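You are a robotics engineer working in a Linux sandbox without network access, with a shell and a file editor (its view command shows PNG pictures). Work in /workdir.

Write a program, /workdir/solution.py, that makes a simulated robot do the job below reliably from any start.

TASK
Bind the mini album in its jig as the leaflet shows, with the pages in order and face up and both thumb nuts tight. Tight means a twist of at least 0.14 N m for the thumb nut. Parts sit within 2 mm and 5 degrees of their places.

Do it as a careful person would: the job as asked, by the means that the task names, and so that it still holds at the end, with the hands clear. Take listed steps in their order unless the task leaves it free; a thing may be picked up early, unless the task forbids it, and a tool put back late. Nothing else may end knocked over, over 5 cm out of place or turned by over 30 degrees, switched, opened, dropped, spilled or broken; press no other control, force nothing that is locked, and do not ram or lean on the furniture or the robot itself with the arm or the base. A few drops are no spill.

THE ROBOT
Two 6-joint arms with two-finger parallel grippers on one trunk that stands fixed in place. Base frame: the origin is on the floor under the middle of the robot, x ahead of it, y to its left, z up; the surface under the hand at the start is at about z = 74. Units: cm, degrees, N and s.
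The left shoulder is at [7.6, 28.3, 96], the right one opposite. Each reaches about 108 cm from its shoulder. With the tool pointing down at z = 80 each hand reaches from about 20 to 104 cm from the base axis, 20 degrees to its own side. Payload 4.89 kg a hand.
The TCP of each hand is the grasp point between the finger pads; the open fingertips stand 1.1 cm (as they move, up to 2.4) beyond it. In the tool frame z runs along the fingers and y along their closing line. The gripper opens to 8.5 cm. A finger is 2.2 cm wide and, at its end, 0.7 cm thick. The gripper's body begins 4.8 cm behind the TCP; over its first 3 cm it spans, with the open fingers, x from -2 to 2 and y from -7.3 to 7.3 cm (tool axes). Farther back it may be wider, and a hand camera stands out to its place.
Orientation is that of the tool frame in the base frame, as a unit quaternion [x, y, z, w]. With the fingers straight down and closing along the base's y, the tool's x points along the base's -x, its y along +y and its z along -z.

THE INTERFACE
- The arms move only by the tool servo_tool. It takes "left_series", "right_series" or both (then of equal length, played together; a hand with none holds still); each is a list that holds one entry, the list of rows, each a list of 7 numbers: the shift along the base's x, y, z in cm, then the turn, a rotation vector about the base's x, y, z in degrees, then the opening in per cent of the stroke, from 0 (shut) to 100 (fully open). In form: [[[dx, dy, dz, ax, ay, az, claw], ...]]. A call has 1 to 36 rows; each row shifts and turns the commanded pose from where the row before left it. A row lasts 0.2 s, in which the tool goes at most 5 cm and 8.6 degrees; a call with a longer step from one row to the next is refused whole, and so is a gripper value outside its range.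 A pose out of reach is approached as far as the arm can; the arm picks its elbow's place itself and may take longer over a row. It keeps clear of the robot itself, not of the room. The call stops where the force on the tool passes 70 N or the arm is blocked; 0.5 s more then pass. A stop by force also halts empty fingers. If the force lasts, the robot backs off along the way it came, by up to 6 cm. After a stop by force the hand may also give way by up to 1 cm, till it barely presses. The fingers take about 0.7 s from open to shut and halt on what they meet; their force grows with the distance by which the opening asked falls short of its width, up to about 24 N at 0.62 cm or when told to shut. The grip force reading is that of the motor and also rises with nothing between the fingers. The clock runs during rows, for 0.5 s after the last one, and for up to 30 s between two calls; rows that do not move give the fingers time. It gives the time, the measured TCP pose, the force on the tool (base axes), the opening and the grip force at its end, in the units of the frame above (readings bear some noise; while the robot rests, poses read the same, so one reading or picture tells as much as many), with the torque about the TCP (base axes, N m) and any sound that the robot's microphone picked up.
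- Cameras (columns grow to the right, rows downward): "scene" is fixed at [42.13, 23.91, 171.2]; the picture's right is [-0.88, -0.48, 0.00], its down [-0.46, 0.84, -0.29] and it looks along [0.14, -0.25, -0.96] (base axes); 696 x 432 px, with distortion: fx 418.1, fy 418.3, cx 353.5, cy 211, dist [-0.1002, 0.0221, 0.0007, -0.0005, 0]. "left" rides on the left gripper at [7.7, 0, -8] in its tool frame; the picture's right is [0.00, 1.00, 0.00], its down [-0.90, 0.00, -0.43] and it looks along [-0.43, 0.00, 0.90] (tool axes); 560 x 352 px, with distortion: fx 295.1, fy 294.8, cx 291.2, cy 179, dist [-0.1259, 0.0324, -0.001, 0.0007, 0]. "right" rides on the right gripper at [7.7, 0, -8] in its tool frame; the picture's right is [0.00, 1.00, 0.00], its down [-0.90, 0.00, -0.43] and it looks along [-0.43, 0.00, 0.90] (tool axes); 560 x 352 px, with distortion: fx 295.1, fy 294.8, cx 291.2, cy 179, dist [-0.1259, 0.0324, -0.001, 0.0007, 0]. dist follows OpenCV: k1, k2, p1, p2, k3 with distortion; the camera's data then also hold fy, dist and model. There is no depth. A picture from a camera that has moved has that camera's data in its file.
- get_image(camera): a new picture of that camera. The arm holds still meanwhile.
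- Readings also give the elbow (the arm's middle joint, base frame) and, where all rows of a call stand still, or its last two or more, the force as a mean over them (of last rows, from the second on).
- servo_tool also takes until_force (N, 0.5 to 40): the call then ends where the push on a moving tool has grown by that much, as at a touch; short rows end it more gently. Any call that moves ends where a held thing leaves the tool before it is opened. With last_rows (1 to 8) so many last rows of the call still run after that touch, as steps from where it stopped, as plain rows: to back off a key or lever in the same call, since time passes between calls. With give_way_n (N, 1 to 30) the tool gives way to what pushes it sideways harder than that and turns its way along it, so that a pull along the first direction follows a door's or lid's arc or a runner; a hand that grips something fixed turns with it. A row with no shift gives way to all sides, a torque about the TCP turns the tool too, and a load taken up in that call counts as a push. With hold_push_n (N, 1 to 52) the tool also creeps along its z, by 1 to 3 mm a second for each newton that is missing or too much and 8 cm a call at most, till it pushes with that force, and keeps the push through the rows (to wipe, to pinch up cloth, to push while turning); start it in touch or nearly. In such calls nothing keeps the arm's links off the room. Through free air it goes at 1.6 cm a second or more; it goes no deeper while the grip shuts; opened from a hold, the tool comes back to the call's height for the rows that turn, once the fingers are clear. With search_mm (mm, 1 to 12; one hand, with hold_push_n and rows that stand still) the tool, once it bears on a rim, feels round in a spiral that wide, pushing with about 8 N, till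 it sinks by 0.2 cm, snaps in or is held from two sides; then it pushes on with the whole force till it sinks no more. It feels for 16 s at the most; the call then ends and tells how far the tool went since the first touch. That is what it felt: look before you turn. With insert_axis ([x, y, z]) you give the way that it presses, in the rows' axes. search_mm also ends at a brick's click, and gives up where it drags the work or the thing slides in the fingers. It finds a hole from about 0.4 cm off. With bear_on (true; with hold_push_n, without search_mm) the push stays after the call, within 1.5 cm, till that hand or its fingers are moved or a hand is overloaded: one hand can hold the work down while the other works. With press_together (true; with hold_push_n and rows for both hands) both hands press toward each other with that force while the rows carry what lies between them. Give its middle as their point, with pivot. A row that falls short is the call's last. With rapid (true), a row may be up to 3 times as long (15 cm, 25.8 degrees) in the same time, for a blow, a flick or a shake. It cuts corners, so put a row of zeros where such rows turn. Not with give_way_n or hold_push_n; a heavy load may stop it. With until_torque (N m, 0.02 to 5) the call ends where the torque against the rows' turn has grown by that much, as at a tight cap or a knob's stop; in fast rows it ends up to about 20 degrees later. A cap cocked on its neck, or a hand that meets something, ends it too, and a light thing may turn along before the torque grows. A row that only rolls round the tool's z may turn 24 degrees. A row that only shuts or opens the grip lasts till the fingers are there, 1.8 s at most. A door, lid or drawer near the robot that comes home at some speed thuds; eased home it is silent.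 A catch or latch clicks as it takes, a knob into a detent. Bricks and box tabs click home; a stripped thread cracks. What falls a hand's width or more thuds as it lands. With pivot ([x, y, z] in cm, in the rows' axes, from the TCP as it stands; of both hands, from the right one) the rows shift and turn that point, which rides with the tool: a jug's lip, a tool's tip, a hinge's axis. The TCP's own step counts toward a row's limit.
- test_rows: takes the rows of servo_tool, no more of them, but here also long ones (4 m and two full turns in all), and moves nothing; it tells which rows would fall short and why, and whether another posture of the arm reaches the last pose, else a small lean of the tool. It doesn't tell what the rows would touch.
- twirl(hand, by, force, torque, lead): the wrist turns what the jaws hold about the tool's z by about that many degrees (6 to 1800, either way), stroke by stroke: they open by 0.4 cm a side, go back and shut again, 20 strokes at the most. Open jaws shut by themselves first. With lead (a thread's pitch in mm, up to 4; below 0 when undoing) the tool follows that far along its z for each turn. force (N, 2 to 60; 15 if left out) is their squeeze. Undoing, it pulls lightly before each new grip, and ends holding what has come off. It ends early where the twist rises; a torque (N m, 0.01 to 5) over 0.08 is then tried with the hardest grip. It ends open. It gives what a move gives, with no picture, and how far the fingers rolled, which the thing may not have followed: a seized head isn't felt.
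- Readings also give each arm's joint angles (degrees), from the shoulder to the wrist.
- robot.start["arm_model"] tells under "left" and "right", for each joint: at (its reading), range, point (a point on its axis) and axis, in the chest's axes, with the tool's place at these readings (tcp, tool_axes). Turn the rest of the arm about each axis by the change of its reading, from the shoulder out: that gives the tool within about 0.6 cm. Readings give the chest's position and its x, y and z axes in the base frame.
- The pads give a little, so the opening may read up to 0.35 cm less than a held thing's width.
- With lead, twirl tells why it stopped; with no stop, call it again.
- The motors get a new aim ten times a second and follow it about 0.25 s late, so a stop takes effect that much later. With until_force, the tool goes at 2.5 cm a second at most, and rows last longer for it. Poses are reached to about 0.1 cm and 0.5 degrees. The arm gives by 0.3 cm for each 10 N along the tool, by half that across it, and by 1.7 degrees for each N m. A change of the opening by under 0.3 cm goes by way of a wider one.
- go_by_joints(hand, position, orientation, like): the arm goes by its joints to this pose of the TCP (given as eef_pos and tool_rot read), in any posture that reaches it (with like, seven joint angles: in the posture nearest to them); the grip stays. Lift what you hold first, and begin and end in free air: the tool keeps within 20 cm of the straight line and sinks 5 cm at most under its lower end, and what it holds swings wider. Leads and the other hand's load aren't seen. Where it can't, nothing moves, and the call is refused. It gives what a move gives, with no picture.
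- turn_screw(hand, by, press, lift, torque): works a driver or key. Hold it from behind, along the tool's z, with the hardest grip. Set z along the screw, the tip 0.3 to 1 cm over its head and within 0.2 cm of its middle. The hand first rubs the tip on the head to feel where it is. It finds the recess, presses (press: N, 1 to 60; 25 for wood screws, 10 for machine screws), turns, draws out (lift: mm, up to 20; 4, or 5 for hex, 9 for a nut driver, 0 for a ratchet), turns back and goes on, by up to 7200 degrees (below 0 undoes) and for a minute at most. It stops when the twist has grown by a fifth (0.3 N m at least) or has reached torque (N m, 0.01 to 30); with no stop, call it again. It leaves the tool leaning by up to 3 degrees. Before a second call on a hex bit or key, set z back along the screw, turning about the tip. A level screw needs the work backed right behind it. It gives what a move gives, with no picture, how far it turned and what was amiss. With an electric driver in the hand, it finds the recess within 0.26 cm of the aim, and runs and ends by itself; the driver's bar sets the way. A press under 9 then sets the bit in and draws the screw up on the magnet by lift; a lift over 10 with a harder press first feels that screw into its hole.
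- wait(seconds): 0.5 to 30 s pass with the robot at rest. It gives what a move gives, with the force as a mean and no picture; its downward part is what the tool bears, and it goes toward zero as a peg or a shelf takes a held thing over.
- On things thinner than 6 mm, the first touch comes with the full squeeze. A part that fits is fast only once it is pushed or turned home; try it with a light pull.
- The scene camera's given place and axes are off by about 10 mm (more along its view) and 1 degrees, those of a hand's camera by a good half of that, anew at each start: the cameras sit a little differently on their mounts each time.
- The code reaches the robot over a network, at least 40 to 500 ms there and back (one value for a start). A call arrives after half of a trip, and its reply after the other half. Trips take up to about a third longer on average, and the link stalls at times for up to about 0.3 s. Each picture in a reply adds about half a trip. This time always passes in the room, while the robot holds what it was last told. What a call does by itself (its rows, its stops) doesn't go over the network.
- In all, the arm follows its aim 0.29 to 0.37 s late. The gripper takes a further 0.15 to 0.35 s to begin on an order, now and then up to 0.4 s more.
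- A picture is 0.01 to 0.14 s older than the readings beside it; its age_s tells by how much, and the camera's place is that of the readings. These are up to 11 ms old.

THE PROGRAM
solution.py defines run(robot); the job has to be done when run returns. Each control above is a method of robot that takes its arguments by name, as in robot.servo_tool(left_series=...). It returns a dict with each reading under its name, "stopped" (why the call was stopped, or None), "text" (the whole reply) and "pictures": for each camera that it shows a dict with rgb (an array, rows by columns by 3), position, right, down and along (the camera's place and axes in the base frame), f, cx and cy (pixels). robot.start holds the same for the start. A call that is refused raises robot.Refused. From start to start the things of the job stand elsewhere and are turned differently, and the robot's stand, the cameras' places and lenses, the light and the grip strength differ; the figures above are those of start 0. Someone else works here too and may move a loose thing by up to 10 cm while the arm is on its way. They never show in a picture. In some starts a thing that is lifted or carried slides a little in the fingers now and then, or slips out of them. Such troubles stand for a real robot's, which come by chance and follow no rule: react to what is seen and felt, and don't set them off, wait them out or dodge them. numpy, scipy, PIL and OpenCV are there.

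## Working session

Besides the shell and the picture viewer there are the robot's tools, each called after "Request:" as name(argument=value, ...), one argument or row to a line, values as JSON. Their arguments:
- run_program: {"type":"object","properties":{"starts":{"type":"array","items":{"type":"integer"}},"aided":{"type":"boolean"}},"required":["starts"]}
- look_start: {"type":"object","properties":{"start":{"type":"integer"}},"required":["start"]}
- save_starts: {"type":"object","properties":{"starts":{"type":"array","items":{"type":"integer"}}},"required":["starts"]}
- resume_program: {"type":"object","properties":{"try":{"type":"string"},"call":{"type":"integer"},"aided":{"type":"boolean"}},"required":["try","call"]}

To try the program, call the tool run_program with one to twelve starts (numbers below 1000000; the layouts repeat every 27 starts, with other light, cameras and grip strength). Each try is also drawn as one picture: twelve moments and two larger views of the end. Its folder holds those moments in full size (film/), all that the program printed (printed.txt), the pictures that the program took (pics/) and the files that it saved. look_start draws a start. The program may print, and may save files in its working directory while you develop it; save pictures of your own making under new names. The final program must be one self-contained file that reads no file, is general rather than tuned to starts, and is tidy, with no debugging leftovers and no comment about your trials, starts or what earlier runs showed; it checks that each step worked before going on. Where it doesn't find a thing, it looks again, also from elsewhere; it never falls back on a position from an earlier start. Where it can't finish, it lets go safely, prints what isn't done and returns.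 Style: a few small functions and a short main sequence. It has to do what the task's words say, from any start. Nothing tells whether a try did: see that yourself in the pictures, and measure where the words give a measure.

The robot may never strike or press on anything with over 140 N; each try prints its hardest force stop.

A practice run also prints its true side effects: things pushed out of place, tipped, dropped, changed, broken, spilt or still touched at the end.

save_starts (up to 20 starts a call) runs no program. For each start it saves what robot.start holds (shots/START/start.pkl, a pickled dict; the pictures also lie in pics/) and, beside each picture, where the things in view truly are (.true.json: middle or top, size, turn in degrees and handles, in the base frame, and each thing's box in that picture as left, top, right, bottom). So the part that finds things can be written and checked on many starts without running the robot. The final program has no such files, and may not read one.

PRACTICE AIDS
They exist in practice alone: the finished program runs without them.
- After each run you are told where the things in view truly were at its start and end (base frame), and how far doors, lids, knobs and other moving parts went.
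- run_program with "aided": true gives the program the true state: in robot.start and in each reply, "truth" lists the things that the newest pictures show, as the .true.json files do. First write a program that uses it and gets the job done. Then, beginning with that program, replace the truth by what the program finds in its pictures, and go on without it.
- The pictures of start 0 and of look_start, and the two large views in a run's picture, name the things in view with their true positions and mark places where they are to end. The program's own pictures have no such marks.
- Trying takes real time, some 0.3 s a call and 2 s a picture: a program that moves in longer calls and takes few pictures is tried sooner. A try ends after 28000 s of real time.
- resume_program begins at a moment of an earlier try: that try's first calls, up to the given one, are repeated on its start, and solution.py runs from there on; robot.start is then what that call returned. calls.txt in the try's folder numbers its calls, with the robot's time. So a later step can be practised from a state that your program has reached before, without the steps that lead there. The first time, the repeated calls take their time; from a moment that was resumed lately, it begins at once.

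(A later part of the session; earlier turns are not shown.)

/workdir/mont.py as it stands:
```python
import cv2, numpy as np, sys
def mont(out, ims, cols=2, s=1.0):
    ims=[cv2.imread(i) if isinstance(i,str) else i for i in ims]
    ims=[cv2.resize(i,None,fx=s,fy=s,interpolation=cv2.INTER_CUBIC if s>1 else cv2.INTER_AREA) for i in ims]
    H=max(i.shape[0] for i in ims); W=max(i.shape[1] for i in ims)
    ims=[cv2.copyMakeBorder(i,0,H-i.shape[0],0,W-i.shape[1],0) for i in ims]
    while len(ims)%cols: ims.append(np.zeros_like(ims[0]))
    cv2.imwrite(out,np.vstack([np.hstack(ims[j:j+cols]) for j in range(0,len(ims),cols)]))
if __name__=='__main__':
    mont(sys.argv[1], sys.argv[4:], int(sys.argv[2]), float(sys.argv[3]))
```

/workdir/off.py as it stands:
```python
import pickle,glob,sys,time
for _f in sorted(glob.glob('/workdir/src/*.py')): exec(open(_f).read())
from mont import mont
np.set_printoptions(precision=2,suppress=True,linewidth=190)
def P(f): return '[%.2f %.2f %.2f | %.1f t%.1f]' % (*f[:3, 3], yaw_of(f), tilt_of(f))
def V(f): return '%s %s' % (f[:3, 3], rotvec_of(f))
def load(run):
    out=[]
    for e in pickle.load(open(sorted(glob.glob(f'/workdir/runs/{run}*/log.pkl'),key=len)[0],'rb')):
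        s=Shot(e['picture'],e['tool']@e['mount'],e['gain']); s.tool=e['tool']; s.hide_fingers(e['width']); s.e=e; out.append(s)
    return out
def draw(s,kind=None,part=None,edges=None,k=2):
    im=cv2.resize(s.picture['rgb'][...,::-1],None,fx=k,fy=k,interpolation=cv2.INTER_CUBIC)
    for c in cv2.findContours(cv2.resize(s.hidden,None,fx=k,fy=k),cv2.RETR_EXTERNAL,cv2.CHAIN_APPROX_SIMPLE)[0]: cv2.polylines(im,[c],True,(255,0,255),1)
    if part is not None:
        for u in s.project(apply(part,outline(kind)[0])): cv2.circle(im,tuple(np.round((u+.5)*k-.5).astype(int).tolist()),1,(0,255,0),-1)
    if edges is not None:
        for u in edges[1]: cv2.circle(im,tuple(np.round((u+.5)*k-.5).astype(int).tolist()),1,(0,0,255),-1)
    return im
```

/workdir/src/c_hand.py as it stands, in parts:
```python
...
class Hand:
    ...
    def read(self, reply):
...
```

Request:
run_program(
  starts=[1,4,6,10,12,13,17,19,20,21,23,25],
)

```text
start 1: the program ran to its end; ended at 1031 s after 543 calls; force stops 0; side effects: none; picture: runs/028_start1/film.png
truly, at the start (base frame, cm): album page middle [73.8, -18.6, 75.4], turned -90.0 degrees; spacer strip middle [97.8, 34.1, 75.3], turned -74.0 degrees; album page middle [90.8, 32.0, 75.4], turned -74.0 degrees; spacer strip middle [91.3, -18.5, 75.3], turned -90.0 degrees; album page middle [74.7, 27.3, 75.4], turned -74.0 degrees; spacer strip middle [96.6, -18.5, 75.3], turned -90.0 degrees; album page middle [82.8, 29.7, 75.3], turned -74.0 degrees; album cover middle [82.8, -18.6, 75.3], turned -90.0 degrees; thumb nut middle [98.6, 4.9, 74.7], turned -148.0 degrees; thumb nut middle [65.8, -7.3, 74.7], turned 1.0 degrees; ribbed rest middle [85.5, 30.5, 74.6], turned -74.0 degrees
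truly, at the end (base frame, cm): album page middle [81.2, 3.0, 75.7], turned -90.0 degrees; album page middle [81.2, 3.0, 76.2], turned -90.0 degrees; album page middle [81.2, 3.0, 76.7], turned -90.0 degrees; album cover middle [81.1, 3.0, 77.4], turned -90.0 degrees; thumb nut middle [83.0, 6.8, 78.2], turned 66.0 degrees; thumb nut middle [83.2, 6.8, 79.6], turned -110.0 degrees; clock tower middle [71.7, -64.0, 76.0], turned -90.0 degrees; ribbed rest middle [85.5, 30.5, 74.6], turned -74.0 degrees; ribbed rest middle [84.8, -18.5, 74.6], turned -90.0 degrees; house roof middle [83.7, -60.5, 77.9], turned -90.0 degrees
dropped
the grip on the red page failed
the grip on the red page failed
the grip on the red page failed
the grip on the red page failed
dropped
dropped
dropped
the cover did not reach the posts: it fell short
the grip on the thumb nut failed
Stopped because no loose thumb nut was found. Not done: thumb nut.

start 4: the program ran to its end; ended at 280 s after 183 calls; force stops 0; side effects: none; picture: runs/028_start4/film.png
truly, at the start (base frame, cm): album page middle [61.6, -23.6, 75.4], turned -95.0 degrees; spacer strip middle [85.4, 28.9, 75.3], turned -86.0 degrees; album page middle [78.1, 28.4, 75.4], turned -86.0 degrees; spacer strip middle [79.0, -25.0, 75.3], turned -95.0 degrees; album page middle [61.3, 27.3, 75.4], turned -86.0 degrees; spacer strip middle [84.3, -25.4, 75.3], turned -95.0 degrees; album page middle [69.7, 27.9, 75.3], turned -86.0 degrees; album cover middle [70.5, -24.3, 75.3], turned -95.0 degrees; thumb nut middle [80.3, 4.8, 74.7], turned -20.0 degrees; thumb nut middle [87.6, 1.8, 74.7], turned 154.0 degrees; ribbed rest middle [72.5, -24.5, 74.6], turned -95.0 degrees; ribbed rest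 middle [72.6, 28.1, 74.6], turned -86.0 degrees; album back board middle [71.1, 3.0, 76.8], turned -90.0 degrees
truly, at the end (base frame, cm): album page middle [71.3, 2.9, 75.7], turned -90.0 degrees; spacer strip middle [75.9, 8.3, 75.3], turned -99.0 degrees; album page middle [78.1, 28.4, 75.4], turned -86.0 degrees; spacer strip middle [79.0, -25.0, 75.3], turned -95.0 degrees; album page middle [61.3, 27.3, 75.4], turned -86.0 degrees; spacer strip middle [84.3, -25.4, 75.3], turned -95.0 degrees; album page middle [69.7, 27.9, 75.3], turned -86.0 degrees; album cover middle [70.5, -24.3, 75.3], turned -95.0 degrees; thumb nut middle [82.4, -1.2, 74.7], turned 0.0 degrees; thumb nut middle [87.6, 1.8, 74.7], turned 154.0 degrees; ribbed rest middle [72.6, 28.1, 74.6], turned -86.0 degrees; ribbed rest middle [72.5, -24.5, 74.6], turned -95.0 degrees; clock tower middle [61.7, -64.0, 76.0], turned -90.0 degrees; house roof middle [73.7, -60.5, 77.9], turned -90.0 degrees; tower spire middle [60.2, -72.5, 76.5], turned -90.0 degrees; album back board middle [71.1, 3.0, 76.8], turned -90.0 degrees
dropped
the grip on the spacer strip failed
the grip on the spacer strip failed
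the grip on the spacer strip failed
the grip on the spacer strip failed
the grip on the spacer strip failed
the grip on the spacer strip failed
the grip on the spacer strip failed
Stopped because the spacer strip did not get onto the posts. Not done: spacer strip, yellow page, spacer strip, blue page, spacer strip, pink page, cover, thumb nut, thumb nut.

start 6: the program ran to its end; ended at 807 s after 399 calls; force stops 0; side effects: none; picture: runs/028_start6/film.png
truly, at the start (base frame, cm): album page middle [68.1, -17.2, 75.4], turned -92.0 degrees; spacer strip middle [92.1, 25.9, 75.3], turned -87.0 degrees; album page middle [84.9, 25.5, 75.4], turned -87.0 degrees; spacer strip middle [85.6, -17.7, 75.3], turned -92.0 degrees; album page middle [68.1, 24.6, 75.4], turned -87.0 degrees; spacer strip middle [90.9, -17.8, 75.3], turned -92.0 degrees; album page middle [76.5, 25.1, 75.3], turned -87.0 degrees; album cover middle [77.1, -17.4, 75.3], turned -92.0 degrees; thumb nut middle [99.2, 19.3, 74.7], turned -105.0 degrees; thumb nut middle [90.2, 8.7, 74.7], turned 109.0 degrees; ribbed rest middle [79.4, 25.2, 74.6], turned -87.0 degrees; ribbed rest middle [79.1, -17.5, 74.6], turned -92.0 degrees; album back board middle [81.1, 3.0, 76.8], turned -90.0 degrees
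truly, at the end (base frame, cm): album page middle [81.2, 3.0, 75.7], turned -89.0 degrees; album page middle [81.2, 3.0, 76.2], turned -90.0 degrees; album page middle [81.2, 3.0, 76.7], turned -90.0 degrees; album cover middle [81.1, 3.0, 77.4], turned -90.0 degrees; thumb nut middle [83.0, 6.8, 78.2], turned -101.0 degrees; thumb nut middle [83.0, -0.8, 78.2], turned 126.0 degrees; ribbed rest middle [79.4, 25.2, 74.6], turned -87.0 degrees; ribbed rest middle [79.1, -17.5, 74.6], turned -92.0 degrees; clock tower middle [71.7, -64.0, 76.0], turned -90.0 degrees; house roof middle [83.7, -60.5, 77.9], turned -90.0 degrees
dropped
dropped
dropped
dropped
the blue page cannot be threaded in this grip
dropped
dropped
The album is bound and both thumb nuts are tight.

start 10: the program ran to its end; ended at 528 s after 289 calls; force stops 0; side effects: none; picture: runs/028_start10/film.png
truly, at the start (base frame, cm): album page middle [72.9, -26.2, 75.4], turned -75.0 degrees; spacer strip middle [94.0, 20.2, 75.3], turned -104.0 degrees; album page middle [86.9, 22.0, 75.4], turned -104.0 degrees; spacer strip middle [89.8, -21.8, 75.3], turned -75.0 degrees; album page middle [70.7, 26.2, 75.4], turned -104.0 degrees; spacer strip middle [95.0, -20.4, 75.3], turned -75.0 degrees; album page middle [78.8, 24.1, 75.3], turned -104.0 degrees; album cover middle [81.6, -23.9, 75.3], turned -75.0 degrees; thumb nut middle [92.9, 7.4, 74.7], turned -83.0 degrees; thumb nut middle [62.5, -0.6, 74.7], turned -16.0 degrees; album back board middle [76.1, 3.0, 76.8], turned -90.0 degrees; ribbed rest middle [83.5, -23.4, 74.6], turned -75.0 degrees; ribbed rest middle [81.6, 23.4, 74.6], turned -104.0 degrees
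truly, at the end (base frame, cm): album page middle [76.3, 2.9, 75.7], turned -90.0 degrees; spacer strip middle [81.4, 7.2, 74.7], turned -90.0 degrees; album page middle [76.3, 2.9, 76.2], turned -91.0 degrees; spacer strip middle [78.0, 3.0, 76.4], turned -90.0 degrees; album page middle [68.4, 6.1, 74.2], turned -90.0 degrees; album page middle [78.8, 24.1, 75.3], turned -104.0 degrees; album cover middle [81.6, -23.9, 75.3], turned -75.0 degrees; thumb nut middle [92.9, 7.4, 74.7], turned -83.0 degrees; thumb nut middle [62.5, -0.6, 74.7], turned -16.0 degrees; clock tower middle [66.7, -64.0, 76.0], turned -90.0 degrees; ribbed rest middle [81.6, 23.4, 74.6], turned -104.0 degrees; house roof middle [78.7, -60.5, 77.9], turned -90.0 degrees; ribbed rest middle [83.5, -23.4, 74.6], turned -75.0 degrees; tower spire middle [65.2, -72.5, 76.5], turned -90.0 degrees
dropped
dropped
dropped
the grip on the blue page failed
the grip on the blue page failed
the grip on the blue page failed
the grip on the blue page failed
the grip on the blue page failed
the grip on the blue page failed
the grip on the blue page failed
Stopped because the blue page did not get onto the posts. Not done: blue page, spacer strip, pink page, cover, thumb nut, thumb nut.

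start 12: the program ran to its end; ended at 547 s after 337 calls; force stops 0; side effects: none; picture: runs/028_start12/film.png
truly, at the start (base frame, cm): album page middle [74.0, -19.1, 75.4], turned -88.0 degrees; spacer strip middle [88.9, 27.2, 75.3], turned -106.0 degrees; album page middle [81.9, 29.3, 75.4], turned -106.0 degrees; spacer strip middle [91.5, -18.4, 75.3], turned -88.0 degrees; album page middle [65.8, 34.0, 75.4], turned -106.0 degrees; spacer strip middle [96.8, -18.2, 75.3], turned -88.0 degrees; album page middle [73.9, 31.6, 75.3], turned -106.0 degrees; album cover middle [83.0, -18.8, 75.3], turned -88.0 degrees; thumb nut middle [89.7, 8.5, 74.7], turned -54.0 degrees; thumb nut middle [64.1, 3.5, 74.7], turned 176.0 degrees; ribbed rest middle [76.7, 30.8, 74.6], turned -106.0 degrees; album back board middle [76.1, 3.0, 76.8], turned -90.0 degrees; ribbed rest middle [85.0, -18.7, 74.6], turned -88.0 degrees
truly, at the end (base frame, cm): album page middle [76.1, 3.1, 75.7], turned -90.0 degrees; album page middle [76.1, 3.0, 76.2], turned -90.0 degrees; album page middle [76.2, 3.0, 76.7], turned -90.0 degrees; spacer strip middle [96.5, -4.4, 74.1], turned -79.0 degrees; album page middle [73.9, 31.6, 75.3], turned -106.0 degrees; album cover middle [83.0, -18.8, 75.3], turned -88.0 degrees; thumb nut middle [89.7, 8.5, 74.7], turned -54.0 degrees; thumb nut middle [64.1, 3.5, 74.7], turned 176.0 degrees; ribbed rest middle [76.7, 30.8, 74.6], turned -106.0 degrees; clock tower middle [66.7, -64.0, 76.0], turned -90.0 degrees; house roof middle [78.7, -60.5, 77.9], turned -90.0 degrees; ribbed rest middle [85.0, -18.7, 74.6], turned -88.0 degrees; tower spire middle [65.2, -72.5, 76.5], turned -90.0 degrees
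dropped
dropped
dropped
dropped
the grip on the spacer strip failed
the grip on the spacer strip failed
the grip on the spacer strip failed
the grip on the spacer strip failed
the grip on the spacer strip failed
the grip on the spacer strip failed
the grip on the spacer strip failed
the grip on the spacer strip failed
Stopped because the spacer strip did not get onto the posts. Not done: spacer strip, pink page, cover, thumb nut, thumb nut.

start 13: the program ran to its end; ended at 609 s after 392 calls; force stops 0; side effects: none; picture: runs/028_start13/film.png
truly, at the start (base frame, cm): album page middle [66.1, -18.7, 75.4], turned -112.0 degrees; spacer strip middle [88.0, 28.2, 75.3], turned -66.0 degrees; album page middle [81.3, 25.2, 75.4], turned -66.0 degrees; spacer strip middle [82.3, -25.1, 75.3], turned -112.0 degrees; album page middle [65.9, 18.5, 75.4], turned -66.0 degrees; spacer strip middle [87.3, -27.1, 75.3], turned -112.0 degrees; album page middle [73.6, 21.9, 75.3], turned -66.0 degrees; album cover middle [74.4, -22.0, 75.3], turned -112.0 degrees; thumb nut middle [87.7, -0.8, 74.7], turned -33.0 degrees; thumb nut middle [90.9, 6.2, 74.7], turned 141.0 degrees; ribbed rest middle [76.3, 23.0, 74.6], turned -66.0 degrees; ribbed rest middle [76.3, -22.7, 74.6], turned -112.0 degrees; album back board middle [76.1, -2.0, 76.8], turned -90.0 degrees
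truly, at the end (base frame, cm): album page middle [76.3, -2.1, 75.7], turned -90.0 degrees; album page middle [76.2, -2.0, 76.2], turned -90.0 degrees; spacer strip middle [78.0, -2.1, 76.4], turned -89.0 degrees; album page middle [68.8, 3.2, 74.9], turned -90.0 degrees; spacer strip middle [87.3, -27.1, 75.3], turned -112.0 degrees; album page middle [73.6, 21.9, 75.3], turned -66.0 degrees; album cover middle [74.4, -22.0, 75.3], turned -112.0 degrees; thumb nut middle [87.7, -0.8, 74.7], turned -33.0 degrees; thumb nut middle [90.9, 6.2, 74.7], turned 141.0 degrees; ribbed rest middle [76.3, -22.7, 74.6], turned -112.0 degrees; ribbed rest middle [76.3, 23.0, 74.6], turned -66.0 degrees; clock tower middle [66.7, -69.0, 76.0], turned -90.0 degrees; house roof middle [78.7, -65.5, 77.9], turned -90.0 degrees
dropped
the grip on the red page failed
the grip on the red page failed
the grip on the red page failed
the grip on the red page failed
the grip on the red page failed
dropped
dropped
the grip on the blue page failed
the grip on the blue page failed
the grip on the blue page failed
the grip on the blue page failed
the grip on the blue page failed
the grip on the blue page failed
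the grip on the blue page failed
Stopped because the blue page did not get onto the posts. Not done: blue page, spacer strip, pink page, cover, thumb nut, thumb nut.

start 17: the program ran to its end; ended at 305 s after 174 calls; force stops 0; side effects: none; picture: runs/028_start17/film.png
truly, at the start (base frame, cm): album page middle [70.3, -21.6, 75.4], turned -114.0 degrees; spacer strip middle [87.3, 29.2, 75.3], turned -76.0 degrees; album page middle [80.3, 27.4, 75.4], turned -76.0 degrees; spacer strip middle [86.3, -28.7, 75.3], turned -114.0 degrees; album page middle [64.0, 23.2, 75.4], turned -76.0 degrees; spacer strip middle [91.1, -30.9, 75.3], turned -114.0 degrees; album page middle [72.1, 25.3, 75.3], turned -76.0 degrees; album cover middle [78.5, -25.3, 75.3], turned -114.0 degrees; thumb nut middle [90.1, 1.0, 74.7], turned 47.0 degrees; thumb nut middle [58.0, -20.0, 74.7], turned -45.0 degrees; ribbed rest middle [74.9, 26.0, 74.6], turned -76.0 degrees; album back board middle [76.1, -2.0, 76.8], turned -90.0 degrees
truly, at the end (base frame, cm): album page middle [74.7, -4.4, 75.9], turned -99.0 degrees; spacer strip middle [87.3, 29.2, 75.3], turned -76.0 degrees; album page middle [80.3, 27.4, 75.4], turned -76.0 degrees; spacer strip middle [86.3, -28.7, 75.3], turned -114.0 degrees; album page middle [64.0, 23.2, 75.4], turned -76.0 degrees; spacer strip middle [91.1, -30.9, 75.3], turned -114.0 degrees; album page middle [72.1, 25.3, 75.3], turned -76.0 degrees; album cover middle [78.5, -25.3, 75.3], turned -114.0 degrees; thumb nut middle [90.1, 1.0, 74.7], turned 47.0 degrees; thumb nut middle [58.0, -20.0, 74.7], turned -45.0 degrees; ribbed rest middle [74.9, 26.0, 74.6], turned -76.0 degrees; ribbed rest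 middle [80.3, -26.1, 74.6], turned -114.0 degrees; clock tower middle [66.7, -69.0, 76.0], turned -90.0 degrees; house roof middle [78.7, -65.5, 77.9], turned -90.0 degrees
dropped
the red page has left the fingers
the grip on the red page failed
the grip on the red page failed
the grip on the red page failed
the grip on the red page failed
the grip on the red page failed
the grip on the red page failed
Stopped because the red page did not get onto the posts. Not done: red page, spacer strip, yellow page, spacer strip, blue page, spacer strip, pink page, cover, thumb nut, thumb nut.

start 19: the program ran to its end; ended at 432 s after 246 calls; force stops 0; side effects: none; picture: runs/028_start19/film.png
truly, at the start (base frame, cm): album page middle [70.4, -30.7, 75.4], turned -78.0 degrees; spacer strip middle [93.3, 19.7, 75.3], turned -110.0 degrees; album page middle [86.4, 22.1, 75.4], turned -110.0 degrees; spacer strip middle [87.5, -27.1, 75.3], turned -78.0 degrees; album page middle [70.6, 27.9, 75.4], turned -110.0 degrees; spacer strip middle [92.7, -26.0, 75.3], turned -78.0 degrees; album page middle [78.5, 25.0, 75.3], turned -110.0 degrees; album cover middle [79.2, -28.8, 75.3], turned -78.0 degrees; thumb nut middle [82.1, -14.8, 74.7], turned -51.0 degrees; thumb nut middle [68.4, -13.9, 74.7], turned 69.0 degrees; ribbed rest middle [81.1, -28.4, 74.6], turned -78.0 degrees; ribbed rest middle [81.2, 24.0, 74.6], turned -110.0 degrees; album back board middle [81.1, -2.0, 76.8], turned -90.0 degrees
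truly, at the end (base frame, cm): album page middle [81.3, -2.1, 75.7], turned -90.0 degrees; spacer strip middle [83.0, -2.1, 75.9], turned -89.0 degrees; album page middle [82.9, 7.3, 76.5], turned -111.0 degrees; spacer strip middle [87.5, -27.1, 75.3], turned -78.0 degrees; album page middle [70.6, 27.9, 75.4], turned -110.0 degrees; spacer strip middle [92.7, -26.0, 75.3], turned -78.0 degrees; album page middle [78.5, 25.0, 75.3], turned -110.0 degrees; album cover middle [79.2, -28.8, 75.3], turned -78.0 degrees; thumb nut middle [82.1, -14.8, 74.7], turned -51.0 degrees; thumb nut middle [68.4, -13.9, 74.7], turned 69.0 degrees; ribbed rest middle [81.1, -28.4, 74.6], turned -78.0 degrees; ribbed rest middle [81.2, 24.0, 74.6], turned -110.0 degrees; clock tower middle [71.7, -69.0, 76.0], turned -90.0 degrees
dropped
the grip on the spacer strip failed
dropped
the grip on the yellow page failed
the grip on the yellow page failed
the grip on the yellow page failed
the grip on the yellow page failed
the grip on the yellow page failed
the grip on the yellow page failed
the grip on the yellow page failed
Stopped because the yellow page did not get onto the posts. Not done: yellow page, spacer strip, blue page, spacer strip, pink page, cover, thumb nut, thumb nut.

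start 20: the program ran to its end; ended at 788 s after 439 calls; force stops 0; side effects: none; picture: runs/028_start20/film.png
truly, at the start (base frame, cm): album page middle [63.4, -20.9, 75.4], turned -90.0 degrees; spacer strip middle [89.0, 18.1, 75.3], turned -106.0 degrees; album page middle [82.0, 20.1, 75.4], turned -106.0 degrees; spacer strip middle [80.9, -21.0, 75.3], turned -90.0 degrees; album page middle [65.8, 24.7, 75.4], turned -106.0 degrees; spacer strip middle [86.2, -21.0, 75.3], turned -90.0 degrees; album page middle [73.9, 22.4, 75.3], turned -106.0 degrees; album cover middle [72.4, -21.0, 75.3], turned -90.0 degrees; thumb nut middle [89.4, 6.2, 74.7], turned 152.0 degrees; thumb nut middle [60.6, 4.3, 74.7], turned 35.0 degrees; ribbed rest middle [74.4, -21.0, 74.6], turned -90.0 degrees; ribbed rest middle [76.7, 21.6, 74.6], turned -106.0 degrees; album back board middle [71.1, 3.0, 76.8], turned -90.0 degrees
truly, at the end (base frame, cm): album page middle [71.2, 3.0, 75.7], turned -90.0 degrees; album page middle [71.2, 3.0, 76.2], turned -90.0 degrees; album page middle [71.2, 3.0, 76.7], turned -89.0 degrees; album cover middle [71.1, 3.0, 77.4], turned -90.0 degrees; thumb nut middle [73.0, -0.8, 78.2], turned 159.0 degrees; thumb nut middle [73.0, 6.8, 78.2], turned 48.0 degrees; ribbed rest middle [74.4, -21.0, 74.6], turned -90.0 degrees; ribbed rest middle [76.7, 21.6, 74.6], turned -106.0 degrees; clock tower middle [61.7, -64.0, 76.0], turned -90.0 degrees; house roof middle [73.7, -60.5, 77.9], turned -90.0 degrees; tower spire middle [60.2, -72.5, 76.5], turned -90.0 degrees; album back board middle [71.1, 3.0, 76.8], turned -90.0 degrees
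dropped
dropped
dropped
dropped
dropped
the pink page cannot be threaded in this grip
dropped
dropped
dropped
The album is bound and both thumb nuts are tight.

start 21: the program ran to its end; ended at 823 s after 443 calls; force stops 0; side effects: none; picture: runs/028_start21/film.png
truly, at the start (base frame, cm): album page middle [61.1, -26.7, 75.4], turned -96.0 degrees; spacer strip middle [89.7, 27.8, 75.3], turned -74.0 degrees; album page middle [82.7, 25.9, 75.4], turned -74.0 degrees; spacer strip middle [78.5, -28.4, 75.3], turned -96.0 degrees; album page middle [66.5, 21.3, 75.4], turned -74.0 degrees; spacer strip middle [83.8, -28.9, 75.3], turned -96.0 degrees; album page middle [74.6, 23.6, 75.3], turned -74.0 degrees; album cover middle [70.0, -27.6, 75.3], turned -96.0 degrees; thumb nut middle [92.0, -5.4, 74.7], turned 98.0 degrees; thumb nut middle [88.8, 5.6, 74.7], turned -54.0 degrees; ribbed rest middle [77.4, 24.4, 74.6], turned -74.0 degrees; ribbed rest middle [72.0, -27.8, 74.6], turned -96.0 degrees; album back board middle [76.1, -2.0, 76.8], turned -90.0 degrees
truly, at the end (base frame, cm): album page middle [76.2, -2.0, 75.7], turned -91.0 degrees; spacer strip middle [80.5, -1.9, 75.6], turned -90.0 degrees; album page middle [76.2, -2.0, 76.2], turned -90.0 degrees; album page middle [76.3, -2.0, 76.7], turned -90.0 degrees; album page middle [74.6, 23.6, 75.3], turned -75.0 degrees; album cover middle [70.0, -27.6, 75.3], turned -96.0 degrees; thumb nut middle [92.0, -5.4, 74.7], turned 98.0 degrees; thumb nut middle [88.8, 5.6, 74.7], turned -54.0 degrees; ribbed rest middle [72.0, -27.8, 74.6], turned -96.0 degrees; ribbed rest middle [77.4, 24.4, 74.6], turned -74.0 degrees; clock tower middle [66.7, -69.0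, 76.0], turned -90.0 degrees; house roof middle [78.7, -65.5, 77.9], turned -90.0 degrees
dropped
the grip on the red page failed
the grip on the red page failed
the grip on the red page failed
the grip on the red page failed
the grip on the red page failed
dropped
dropped
dropped
dropped
the grip on the spacer strip failed
the grip on the spacer strip failed
the grip on the spacer strip failed
the grip on the spacer strip failed
the grip on the spacer strip failed
the grip on the spacer strip failed
the grip on the spacer strip failed
Stopped because the spacer strip did not get onto the posts. Not done: spacer strip, pink page, cover, thumb nut, thumb nut.

start 23: the program ran to its end; ended at 289 s after 170 calls; force stops 0; side effects: none; picture: runs/028_start23/film.png
truly, at the start (base frame, cm): album page middle [79.5, -19.9, 75.4], turned -90.0 degrees; spacer strip middle [100.0, 30.1, 75.3], turned -107.0 degrees; album page middle [93.0, 32.2, 75.4], turned -107.0 degrees; spacer strip middle [97.0, -20.0, 75.3], turned -90.0 degrees; album page middle [76.9, 37.1, 75.4], turned -107.0 degrees; spacer strip middle [102.3, -20.0, 75.3], turned -90.0 degrees; album page middle [85.0, 34.7, 75.3], turned -107.0 degrees; album cover middle [88.5, -19.9, 75.3], turned -90.0 degrees; thumb nut middle [69.7, 9.8, 74.7], turned 46.0 degrees; thumb nut middle [78.5, -7.0, 74.7], turned 79.0 degrees; ribbed rest middle [87.7, 33.8, 74.6], turned -107.0 degrees
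truly, at the end (base frame, cm): album page middle [84.9, 5.7, 75.9], turned -98.0 degrees; spacer strip middle [100.0, 30.1, 75.3], turned -107.0 degrees; album page middle [93.0, 32.2, 75.4], turned -107.0 degrees; spacer strip middle [97.2, -20.0, 75.3], turned -90.0 degrees; album page middle [76.9, 37.1, 75.4], turned -107.0 degrees; spacer strip middle [102.5, -20.0, 75.3], turned -90.0 degrees; album page middle [85.0, 34.7, 75.3], turned -107.0 degrees; album cover middle [88.7, -19.9, 75.3], turned -90.0 degrees; thumb nut middle [69.7, 9.8, 74.7], turned 46.0 degrees; thumb nut middle [78.5, -7.0, 74.7], turned 79.0 degrees; clock tower middle [76.7, -59.0, 76.0], turned -90.0 degrees; ribbed rest middle [87.7, 33.8, 74.6], turned -107.0 degrees; tower spire middle [75.2, -67.5, 76.5], turned -90.0 degrees
dropped
the red page has left the fingers
the grip on the red page failed
the grip on the red page failed
the grip on the red page failed
the grip on the red page failed
the grip on the red page failed
the grip on the red page failed
Stopped because the red page did not get onto the posts. Not done: red page, spacer strip, yellow page, spacer strip, blue page, spacer strip, pink page, cover, thumb nut, thumb nut.

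start 25: the program ran to its end; ended at 315 s after 177 calls; force stops 0; side effects: none; picture: runs/028_start25/film.png
truly, at the start (base frame, cm): album page middle [54.0, -26.3, 75.4], turned -100.0 degrees; spacer strip middle [82.6, 25.5, 75.3], turned -88.0 degrees; album page middle [75.3, 25.2, 75.4], turned -88.0 degrees; spacer strip middle [71.3, -29.4, 75.3], turned -100.0 degrees; album page middle [58.5, 24.4, 75.4], turned -88.0 degrees; spacer strip middle [76.5, -30.3, 75.3], turned -100.0 degrees; album page middle [66.9, 24.8, 75.3], turned -88.0 degrees; album cover middle [62.9, -27.9, 75.3], turned -100.0 degrees; thumb nut middle [76.6, -9.1, 74.7], turned -120.0 degrees; thumb nut middle [58.2, 8.1, 74.7], turned -6.0 degrees; ribbed rest middle [64.9, -28.3, 74.6], turned -100.0 degrees; ribbed rest middle [69.8, 24.9, 74.6], turned -88.0 degrees; album back board middle [66.1, -2.0, 76.8], turned -90.0 degrees; leaflet middle [98.7, -4.9, 87.1], turned -89.0 degrees
truly, at the end (base frame, cm): album page middle [64.8, -4.6, 75.9], turned -93.0 degrees; spacer strip middle [82.6, 25.5, 75.3], turned -88.0 degrees; album page middle [75.3, 25.2, 75.4], turned -88.0 degrees; spacer strip middle [71.3, -29.4, 75.3], turned -100.0 degrees; album page middle [58.5, 24.4, 75.4], turned -88.0 degrees; spacer strip middle [76.5, -30.3, 75.3], turned -100.0 degrees; album page middle [66.9, 24.8, 75.3], turned -88.0 degrees; album cover middle [62.9, -27.9, 75.3], turned -100.0 degrees; thumb nut middle [76.6, -9.1, 74.7], turned -120.0 degrees; thumb nut middle [58.2, 8.1, 74.7], turned -6.0 degrees; ribbed rest middle [64.9, -28.3, 74.6], turned -100.0 degrees; ribbed rest middle [69.8, 24.9, 74.6], turned -88.0 degrees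; house roof middle [68.7, -65.5, 77.9], turned -90.0 degrees; clock tower middle [56.7, -69.0, 76.0], turned -90.0 degrees; album back board middle [66.1, -2.0, 76.8], turned -90.0 degrees
dropped
the grip on the red page failed
the grip on the red page failed
the grip on the red page failed
the grip on the red page failed
the grip on the red page failed
the grip on the red page failed
the grip on the red page failed
Stopped because the red page did not get onto the posts. Not done: red page, spacer strip, yellow page, spacer strip, blue page, spacer strip, pink page, cover, thumb nut, thumb nut.
```

```bash
cd /workdir; cat > dsum.py <<'E'
import sys,re,glob,pickle
import numpy as np
for r in sorted(glob.glob('/workdir/runs/'+sys.argv[1]+'*')):
    print('==',r.split('/')[-1]); cur=''; n_look=0; show=False; jig=None
    def flush():
        if show: print(cur, '(%d looks)'%n_look)
    for l in open(r+'/notes.txt'):
        l=l.strip(); n=[float(x) for x in re.findall(r'-?\d+\.?\d*',l)]
        if l.startswith('mount'): jig=np.array(n[6:8])
        elif l.startswith('MARK'): flush(); cur='@%s'%l.split()[1]; show=False; n_look=0
        elif l.startswith('x DROP'): show=True; cur+=' '+l[7:]
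        elif show:
            if l.startswith('look'):
                n_look+=1
                if n_look<=int(sys.argv[2]): cur+=' | [%.1f %.1f %.2f y%.0f t%.0f] a%.2f'%(n[-7]-jig[0],n[-6]-jig[1],*n[-5:-1])
            elif n_look<=int(sys.argv[2]):
                if l.startswith('touch'): cur+=' T%.1f'%n[2] if '[' in l[:14] and 'touch -' not in l and len(n)>3 else ''
                elif l.startswith('grip'): cur+=' g%.1f w%.1f'%(n[2],n[6])
                elif l.startswith('TROU') and 'dropped' not in l: cur+=' !!'
                elif l.startswith('x '): cur+=' <'+l[2:]+'>'
                elif l.startswith('lying'): cur+=' lying'
    flush()
E
python3 dsum.py 028 3
```

```text
== 028_start1
@43 red page -0 -0 5 | [-0.6 -0.2 77.12 y-90 t33] a0.86 g77.8 w3.6 !! | [-0.3 -1.5 76.43 y-91 t30] a0.58 T77.4 T77.6 g77.8 w3.5 !! | [-0.3 -0.3 77.11 y-91 t36] a0.77 T77.5 T77.6 g77.8 w3.4 !! (5 looks)
@221 blue page -2 9 5 | [-1.9 9.0 75.64 y-76 t14] a0.94 g77.3 w5.2 (1 looks)
@261 spacer strip 9 -19 4 | [9.1 -18.9 75.50 y-90 t0] a0.92 T77.6 T77.6 g77.6 w1.5 (1 looks)
@331 cover 0 -2 5 | [-0.4 -2.5 78.09 y-90 t16] a0.93 g78.6 w5.7 !! | [-9.7 0.0 74.24 y-89 t0] a1.00 T76.2 T75.8 g76.0 w5.8 (2 looks)
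== 028_start10
@79 yellow page 10 17 3 | [9.6 16.7 75.39 y-104 t0] a0.99 g77.3 w5.2 (1 looks)
@121 spacer strip 6 4 6 | [13.7 -24.8 75.42 y-76 t0] a0.91 g77.2 w1.5 (1 looks)
@160 blue page -1 3 6 | [-1.0 3.1 76.95 y-91 t15] a0.98 T78.2 T78.4 g78.5 w5.7 !! | [-4.9 3.1 75.34 y-85 t22] a0.75 T77.2 T77.4 g77.8 w4.2 !! | [-6.4 3.0 74.94 y-90 t17] a0.96 T77.4 T77.5 g77.5 w4.1 !! (7 looks)
== 028_start12
@43 red page -1 -6 6 | [-0.7 -5.7 75.91 y-83 t0] a1.00 T77.4 T77.6 g77.8 w5.2 (1 looks)
@76 spacer strip 15 -15 5 | [12.9 24.2 75.49 y-106 t0] a0.95 g77.2 w1.5 (1 looks)
@129 spacer strip 11 -15 5 | [11.1 -14.6 74.83 y-87 t7] a0.94 T76.8 T76.8 g76.8 w1.5 (1 looks)
@178 blue page -7 22 4 | [-7.4 22.5 75.05 y-106 t8] a1.00 g76.4 w5.2 (1 looks)
== 028_start13
@43 red page -0 -0 6 | [-0.5 1.5 76.36 y-89 t31] a0.71 T77.4 T77.5 g77.7 w3.8 !! | [-0.5 1.9 76.36 y-86 t32] a0.57 T77.4 T77.5 g77.8 w3.8 !! | [-0.3 -0.2 77.27 y-86 t38] a0.74 T77.5 T77.6 g77.8 w3.3 !! (6 looks)
@181 spacer strip 8 19 5 | [7.8 19.1 75.15 y-68 t9] a0.93 g76.9 w1.5 (1 looks)
@260 blue page -3 5 6 | [-4.2 5.4 75.83 y-76 t25] a1.00 T77.9 T78.1 g78.3 w4.0 !! | [-4.8 5.4 75.63 y-78 t24] a0.98 T77.8 T78.2 g78.3 w4.1 !! | [-5.3 5.3 75.49 y-81 t25] a1.00 T77.8 T78.2 g78.3 w4.1 !! (7 looks)
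== 028_start17
@43 red page -1 -3 6 | [-1.1 -2.9 75.94 y-96 t1] a1.00 g77.5 w5.7 !! | [-1.0 -2.5 75.95 y-101 t1] a0.98 T78.9 T79.2 g79.7 w4.7 !! | [-1.1 -2.5 75.95 y-101 t1] a0.98 T79.0 T79.2 g79.7 w4.7 !! (7 looks)
== 028_start19
@63 spacer strip 2 0 6 | [4.4 -0.1 75.44 y-90 t9] a0.92 T78.1 T78.1 g78.1 w0.7 !! | [4.7 -0.1 75.45 y-90 t0] a0.96 T78.1 T77.6 g77.6 w1.5 (2 looks)
@121 yellow page 2 9 6 | [0.8 6.6 75.92 y-109 t23] a0.69 T77.5 T77.7 g77.9 w4.2 !! | [1.1 7.3 76.26 y-111 t23] a0.72 T77.6 T77.7 g77.9 w4.1 !! | [1.5 8.8 76.57 y-111 t34] a1.00 T77.2 T77.3 g77.5 w4.1 !! (7 looks)
== 028_start20
@43 red page -5 -16 5 | [-5.3 -16.4 74.86 y-91 t6] a1.00 g76.3 w5.2 (1 looks)
@80 spacer strip 11 8 6 | [10.5 8.0 74.95 y-107 t9] a0.88 g76.6 w1.5 (1 looks)
@138 spacer strip 2 0 6 (0 looks)
@153 blue page -3 14 5 | [-3.5 14.1 75.46 y-106 t4] a0.98 g76.8 w5.2 (1 looks)
@210 pink page 1 6 6 | [1.2 6.4 77.20 y-102 t29] a0.79 g78.0 w5.1 !! | [-9.9 -8.4 74.19 y-91 t0] a0.97 T75.8 T75.9 g76.1 w5.2 (2 looks)
@270 cover 1 -15 5 | [0.6 -14.5 74.29 y-90 t0] a0.84 g76.0 w5.8 (1 looks)
@303 thumb nut 16 3 4 | [-10.5 1.3 75.25 y0 t0] a0.96 g76.8 w2.1 (1 looks)
@367 thumb nut 8 -1 7 | [8.5 -0.5 75.28 y0 t0] a0.92 g76.8 w2.2 (1 looks)
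== 028_start21
@43 red page -1 -0 6 | [-0.8 0.0 76.92 y-90 t30] a0.60 T77.4 T77.6 g77.7 w3.7 !! | [-0.8 -0.0 76.94 y-90 t31] a0.60 T77.4 T77.5 g77.8 w3.6 !! | [-0.6 -0.0 77.10 y-90 t35] a0.58 T77.5 T77.6 g77.8 w3.5 !! (5 looks)
@137 spacer strip 13 27 4 | [7.7 -26.9 75.41 y-96 t0] a0.96 g77.2 w1.5 (1 looks)
@177 yellow page 4 20 4 | [4.5 19.9 75.20 y-75 t10] a1.00 g76.5 w5.2 (1 looks)
@213 spacer strip 3 -21 4 | [2.5 -20.5 74.86 y-96 t8] a0.86 T76.8 T76.8 g76.8 w1.4 (1 looks)
@253 blue page -8 18 4 | [-7.9 18.1 75.00 y-74 t8] a1.00 g76.5 w5.2 (1 looks)
== 028_start23
@43 red page -1 -3 6 | [-1.0 -2.8 75.85 y-93 t1] a0.98 g77.5 w5.7 !! | [-0.9 -2.3 76.04 y-100 t3] a0.97 T78.7 T78.7 g79.2 w4.7 !! | [-1.0 -2.3 75.88 y-99 t1] a0.98 T78.7 T78.9 g79.5 w4.7 !! (7 looks)
== 028_start25
@43 red page -1 -3 6 | [-1.4 -2.5 75.89 y-93 t1] a1.00 T79.0 T79.1 g79.6 w4.8 !! | [-1.4 -2.5 75.89 y-93 t1] a0.97 T79.4 T79.8 g79.9 w4.6 !! | [-1.4 -2.5 75.90 y-93 t1] a1.00 T78.9 T79.1 g79.5 w4.7 !! (7 looks)
== 028_start4
@62 spacer strip 5 5 6 | [4.8 5.3 75.51 y-99 t0] a0.92 T78.1 T78.1 g78.1 w0.7 !! | [4.8 5.3 75.51 y-99 t0] a0.97 T78.1 T78.1 g78.1 w0.6 !! | [4.8 5.3 75.51 y-99 t0] a0.95 T78.1 T78.1 g78.1 w0.7 !! (7 looks)
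== 028_start6
@62 spacer strip 2 0 6 (0 looks)
@76 yellow page 2 14 5 | [2.5 14.4 74.92 y-88 t6] a1.00 g76.4 w5.2 (1 looks)
@109 spacer strip 8 -16 5 | [7.8 -16.0 75.00 y-91 t8] a0.88 g76.8 w1.5 (1 looks)
@146 blue page -7 12 5 | [-7.6 12.4 75.26 y-86 t14] a0.97 g76.1 w5.1 !! | [-9.7 0.1 74.22 y-90 t0] a1.00 T75.8 T75.9 g76.1 w5.2 (2 looks)
@197 spacer strip 4 -14 5 | [3.5 -14.1 75.48 y-89 t0] a0.94 g77.1 w1.5 (1 looks)
@339 thumb nut 2 -4 7 (0 looks)
```

```bash
cd /workdir; for f in runs/0*/notes.txt runs/0*/printed.txt; do grep -H -iE "left the (tool|fingers)" $f | head -2 | cut -c1-170; done | sort -u | head -30; python3 sum.py 028 all | grep -E "==|fasten" | grep -B1 fasten | cut -c1-700
```

```text
runs/011_start0/printed.txt:carried [66.19 -1.88 81.4 ] F [-0.2  0.2  0.4] w 0.26 stopped in row 10 (right hand): the held thing left the tool; the commanded pose is now 
runs/012_start8/printed.txt:carried [ 89.6  -13.43  81.83] F [ 0.4 -0.2 -1.7] w 0.0 stopped in row 4 (right hand): the held thing left the tool; the commanded pose is now
runs/012_start8/printed.txt:carried [82.64 -6.62 81.26] F [-0.9 -0.4 -0.5] w 0.0 stopped in row 9 (right hand): the held thing left the tool; the commanded pose is now th
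runs/013_start0/printed.txt:84.7 [66.1, -2.03, 81.35] 0.02 15.2 stopped in row 2 (right hand): the held thing left the tool; the commanded pose is now the measured one 12
runs/021_start23/printed.txt:TROUBLE the thumb nut did not reach the posts: stopped in row 10 (left hand): the held thing left the tool; the commanded pose is now the mea
runs/021_start23/printed.txt:carried [86.2   8.64 81.93] F [-1.4 -0.8  1.2] w 1.33 stopped in row 10 (left hand): the held thing left the tool; the commanded pose is now 
runs/022_start14/notes.txt:TROUBLE the left arm was stopped on its way: stopped in row 8 (left hand): the held thing left the tool; the commanded pose is now the measured
runs/027_start0/printed.txt:<run_path>.Trouble: the left arm was stopped on its way: stopped in row 21 (left hand): the held thing left the tool; the commanded pose is no
runs/028_start17/notes.txt:TROUBLE the red page has left the fingers
runs/028_start17/printed.txt:the red page has left the fingers
runs/028_start23/notes.txt:TROUBLE the red page has left the fingers
runs/028_start23/printed.txt:the red page has left the fingers
== 028_start1
@388 fasten 0 | look [98.6 5.0 75.24 y0 t0] a1.00 f0.91 laid | look [91.0 15.1 75.31 y0 t0] a0.96 f0.92 touch 0.17 sunk 0.17 alb z0.12 r3 -0 -0 a0.76 nut z-0.11 a0.25 f0.63 | look [82.2 6.2 79.50 y0 t0] a0.50 f0.28 | look [65.8 -7.3 75.26 y-0 t0] a1.00 f0.97 !!the grip on the thumb nut failed alb z0.11 r3 -0 -0 a0.76 nut z-0.10 a0.17 f0.63 | look [82.8 6.2 78.45 y0 t0] a0.54 f0.37 | look [82.3 6.2 79.19 y0 t0] a0.42 f0.30 | look [64.8 -16.5 75.35 y-0 t0] a1.00 f0.95 touch 0.94 sunk 0.93 alb z0.13 r2 -0 0 a0.78 nut z0.32 a0.54 f0.37........ -0.18! alb z0.02 r-0 0 -0 a0.72 nut z-0.06 a0.58 f0.40
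@502 fasten 1
--
== 028_start20
@303 fasten 0 | look [89.4 6.2 75.25 y-0 t0] a0.92 f0.93 <DROP thumb nut 16 3 4> !!dropped alb z0.04 r-0 -0 0 a1.00 nut z0.00 a0.00 f0.21 | look [60.6 4.4 75.25 y0 t0] a0.96 f0.94 touch -0.40 sunk -0.45 alb z0.02 r-0 -0 0 a0.76 nut z0.48 a1.00 f0.98........ 0.15 -0.21! alb z0.00 r-0 -0 1 a0.75 nut z-0.02 a0.96 f0.99
@367 fasten 1 | look [87.2 6.4 75.18 y-0 t0] a0.96 f0.96 <DROP thumb nut 8 -1 7> !!dropped alb z0.03 r-0 -0 1 a0.74 nut z0.00 a0.00 f0.22 | look [79.6 2.5 75.28 y0 t0] a0.92 f0.98 touch -0.38 sunk -0.42 alb z0.02 r-0 -0 0 a0.55 nut z0.38 a0.96 f1.00........ 0.19 alb z0.02 r-0 0 -0 a0.52 nut z-0.05 a1.00 f0.98 -0.03!
--
== 028_start6
@278 fasten 0 | look [99.1 19.3 75.39 y0 t0] a1.00 f0.95 laid | look [91.2 15.0 75.38 y-0 t0] a0.92 f0.99 touch -0.43 sunk -0.46 alb z0.02 r-0 0 -1 a0.75 nut z0.38 a1.00 f0.98......... 0.11 -0.08! alb z0.01 r-0 -0 -0 a0.76 nut z-0.07 a1.00 f1.00
@339 fasten 1 | look [90.2 8.6 75.34 y0 t0] a1.00 f0.97 <DROP thumb nut 2 -4 7> !!dropped alb z0.05 r-0 0 -0 a0.55 nut z0.43 a1.00 f1.00......... 0.11 0.11 -0.15! alb z0.07 r-0 -0 -0 a0.53 nut z-0.10 a1.00 f1.00 0.10 -0.01!
```

```bash
cd /workdir; awk '/MARK 331/{p=1} p' runs/028_start1/notes.txt | grep -vE "^above|^stroke [1-6]" | sed 's/stopped in.*//; s/thumb nut//; s/  */ /g; s/ | -*0.0 t0.0//' | cut -c1-80 | sed -n '16,62p' | tr '\n' ';'; cat > /tmp/v.py <<'E'
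exec(open('/workdir/off.py').read())
L=load('028_start1')
ix=[i for i,s in enumerate(L) if s.e['who'] in('look_at_album',)]
j=[i for i,s in enumerate(L) if s.e['who'] in('look_at_stack',)][-1]
ims=[cv2.resize(L[i].picture['rgb'][40:300,100:480,::-1],None,fx=1.7,fy=1.7,interpolation=cv2.INTER_CUBIC) for i in [j,ix[0],ix[0]+2,ix[0]+3,ix[2],ix[3]]]
mont('my/t.png',ims,3)
E
python3 /tmp/v.py
```

```text
chest position: [-0.0, -0.0, 96.01];chest axes: [[1.0, 0.0, 0.0], [0.0, 1.0, 0.0], [0.0, 0.0, 1.0]];carried [81.12 2.3 81.77] F [ 0.6 -1. 0.7] w 5.66 it fell short;TROUBLE the cover did not reach the posts: it fell short;laid [71.55 2.94 76.65] F [-1. 0.3 1.3] w 5.66 ;look cover [71.40 2.99 74.24 | -89.3 t0.0] 1.0 0.93;lean 0 0;touch [71.57 2.97 76.19] F [0.2 0. 0.8] w 7.12 ;touch again [71.55 2.96 75.77] F [-0.3 0. 0.1] w 6.41 ;grip [71.55 2.96 75.96] F [-0.91 0.07 3.34] w 5.79 ;carried [81.05 2.92 81.11] F [-0.6 0.1 0.5] w 5.79 ;held [0.04 0.17 0.04] [-0.11 -0.15 0.21] 0.94 [-0. 0.02 1.69] 5.79;gap 0.1 0.2 7.6;work_down 0.14 [81.14 2.95 79.37] F [ 0. -0.5 -0.3] w 5.79 ;scan 0.2 0.84;MARK 388 fasten 0 t=721 cpu=35;look [98.57 4.95 75.24] 1.0 0.91;hole 0.013;grip [97.86 5.19 76.79] F [-0.04 0. -0.16] w 2.21 ;laid [90.3 15.33 76.77] F [0.5 0.1 0.1] w 2.21 ;look [91.00 15.08 75.31] 0.96 0.92;hole 0.008;grip [90.84 15.05 76.89] F [ 0.02 -0.06 -0.05] w 2.17 ;carried [82.76 6.84 82.22] F [ 0.2 0.4 -0.3] w 2.17 ;touch 0.17 [82.81 6.64 81.28] F [ 0.3 -0.2 1. ] w 2.17 ;sunk 0.17 [82.8 6.67 81.28] F [ 0.4 -0.2 1.5] w 2.17 ;album [-0. 0.06 0.12] [ 2.77 -0.02 -0.16] 0.76;nut [ 0.03 -0.01 -0.11] [ 0. 0. -0.] 0.25 [0.63];look [82.23 6.17 79.50] 0.5 0.28;look [65.83 -7.31 75.26] 1.0 0.97;hole 0.006;grip [65.9 -7.15 76.64] F [ 0. 0.02 -0.27] w 1.39 ;TROUBLE the grip on the failed;album [-0.01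 0.07 0.11] [ 2.84 -0.01 -0.16] 0.76;nut [ 0.02 -0.01 -0.1 ] [ 0. -0. -0.] 0.17 [0.63];look [82.83 6.23 78.45] 0.54 0.37;look [82.34 6.16 79.19] 0.42 0.3;look [64.83 -16.47 75.35] 1.0 0.95;hole 0.009;grip [ 64.85 -16.53 76.66] F [ 0.22 0.19 -0.03] w 2.14 ;carried [83.05 6.64 82.24] F [-0.5 0.3 -0.4] w 2.14 ;touch 0.94 [83.02 6.77 82.05] F [ 0.5 -0.2 0.2] w 2.14 ;sunk 0.93 [83.03 6.74 82.04] F [-0.4 0. 0.2] w 2.2 ;album [-0.03 0.11 0.13] [ 2.15 -0.04 0.01] 0.78;nut [-0.07 0.02 0.32] [-0. 0. -0.] 0.54 [0.37];stroke 0 yaw -158 T [-0.06, 0.0, 0.01] t 880 [83.05 6.86 80.2 ] F [-0.3 -1.6 0.1;stroke 7 yaw -141 T [0.04, 0.02, -0.01] t 936 [83.16 6.93 80.18] F [-0.8 0.8 0.2;
```

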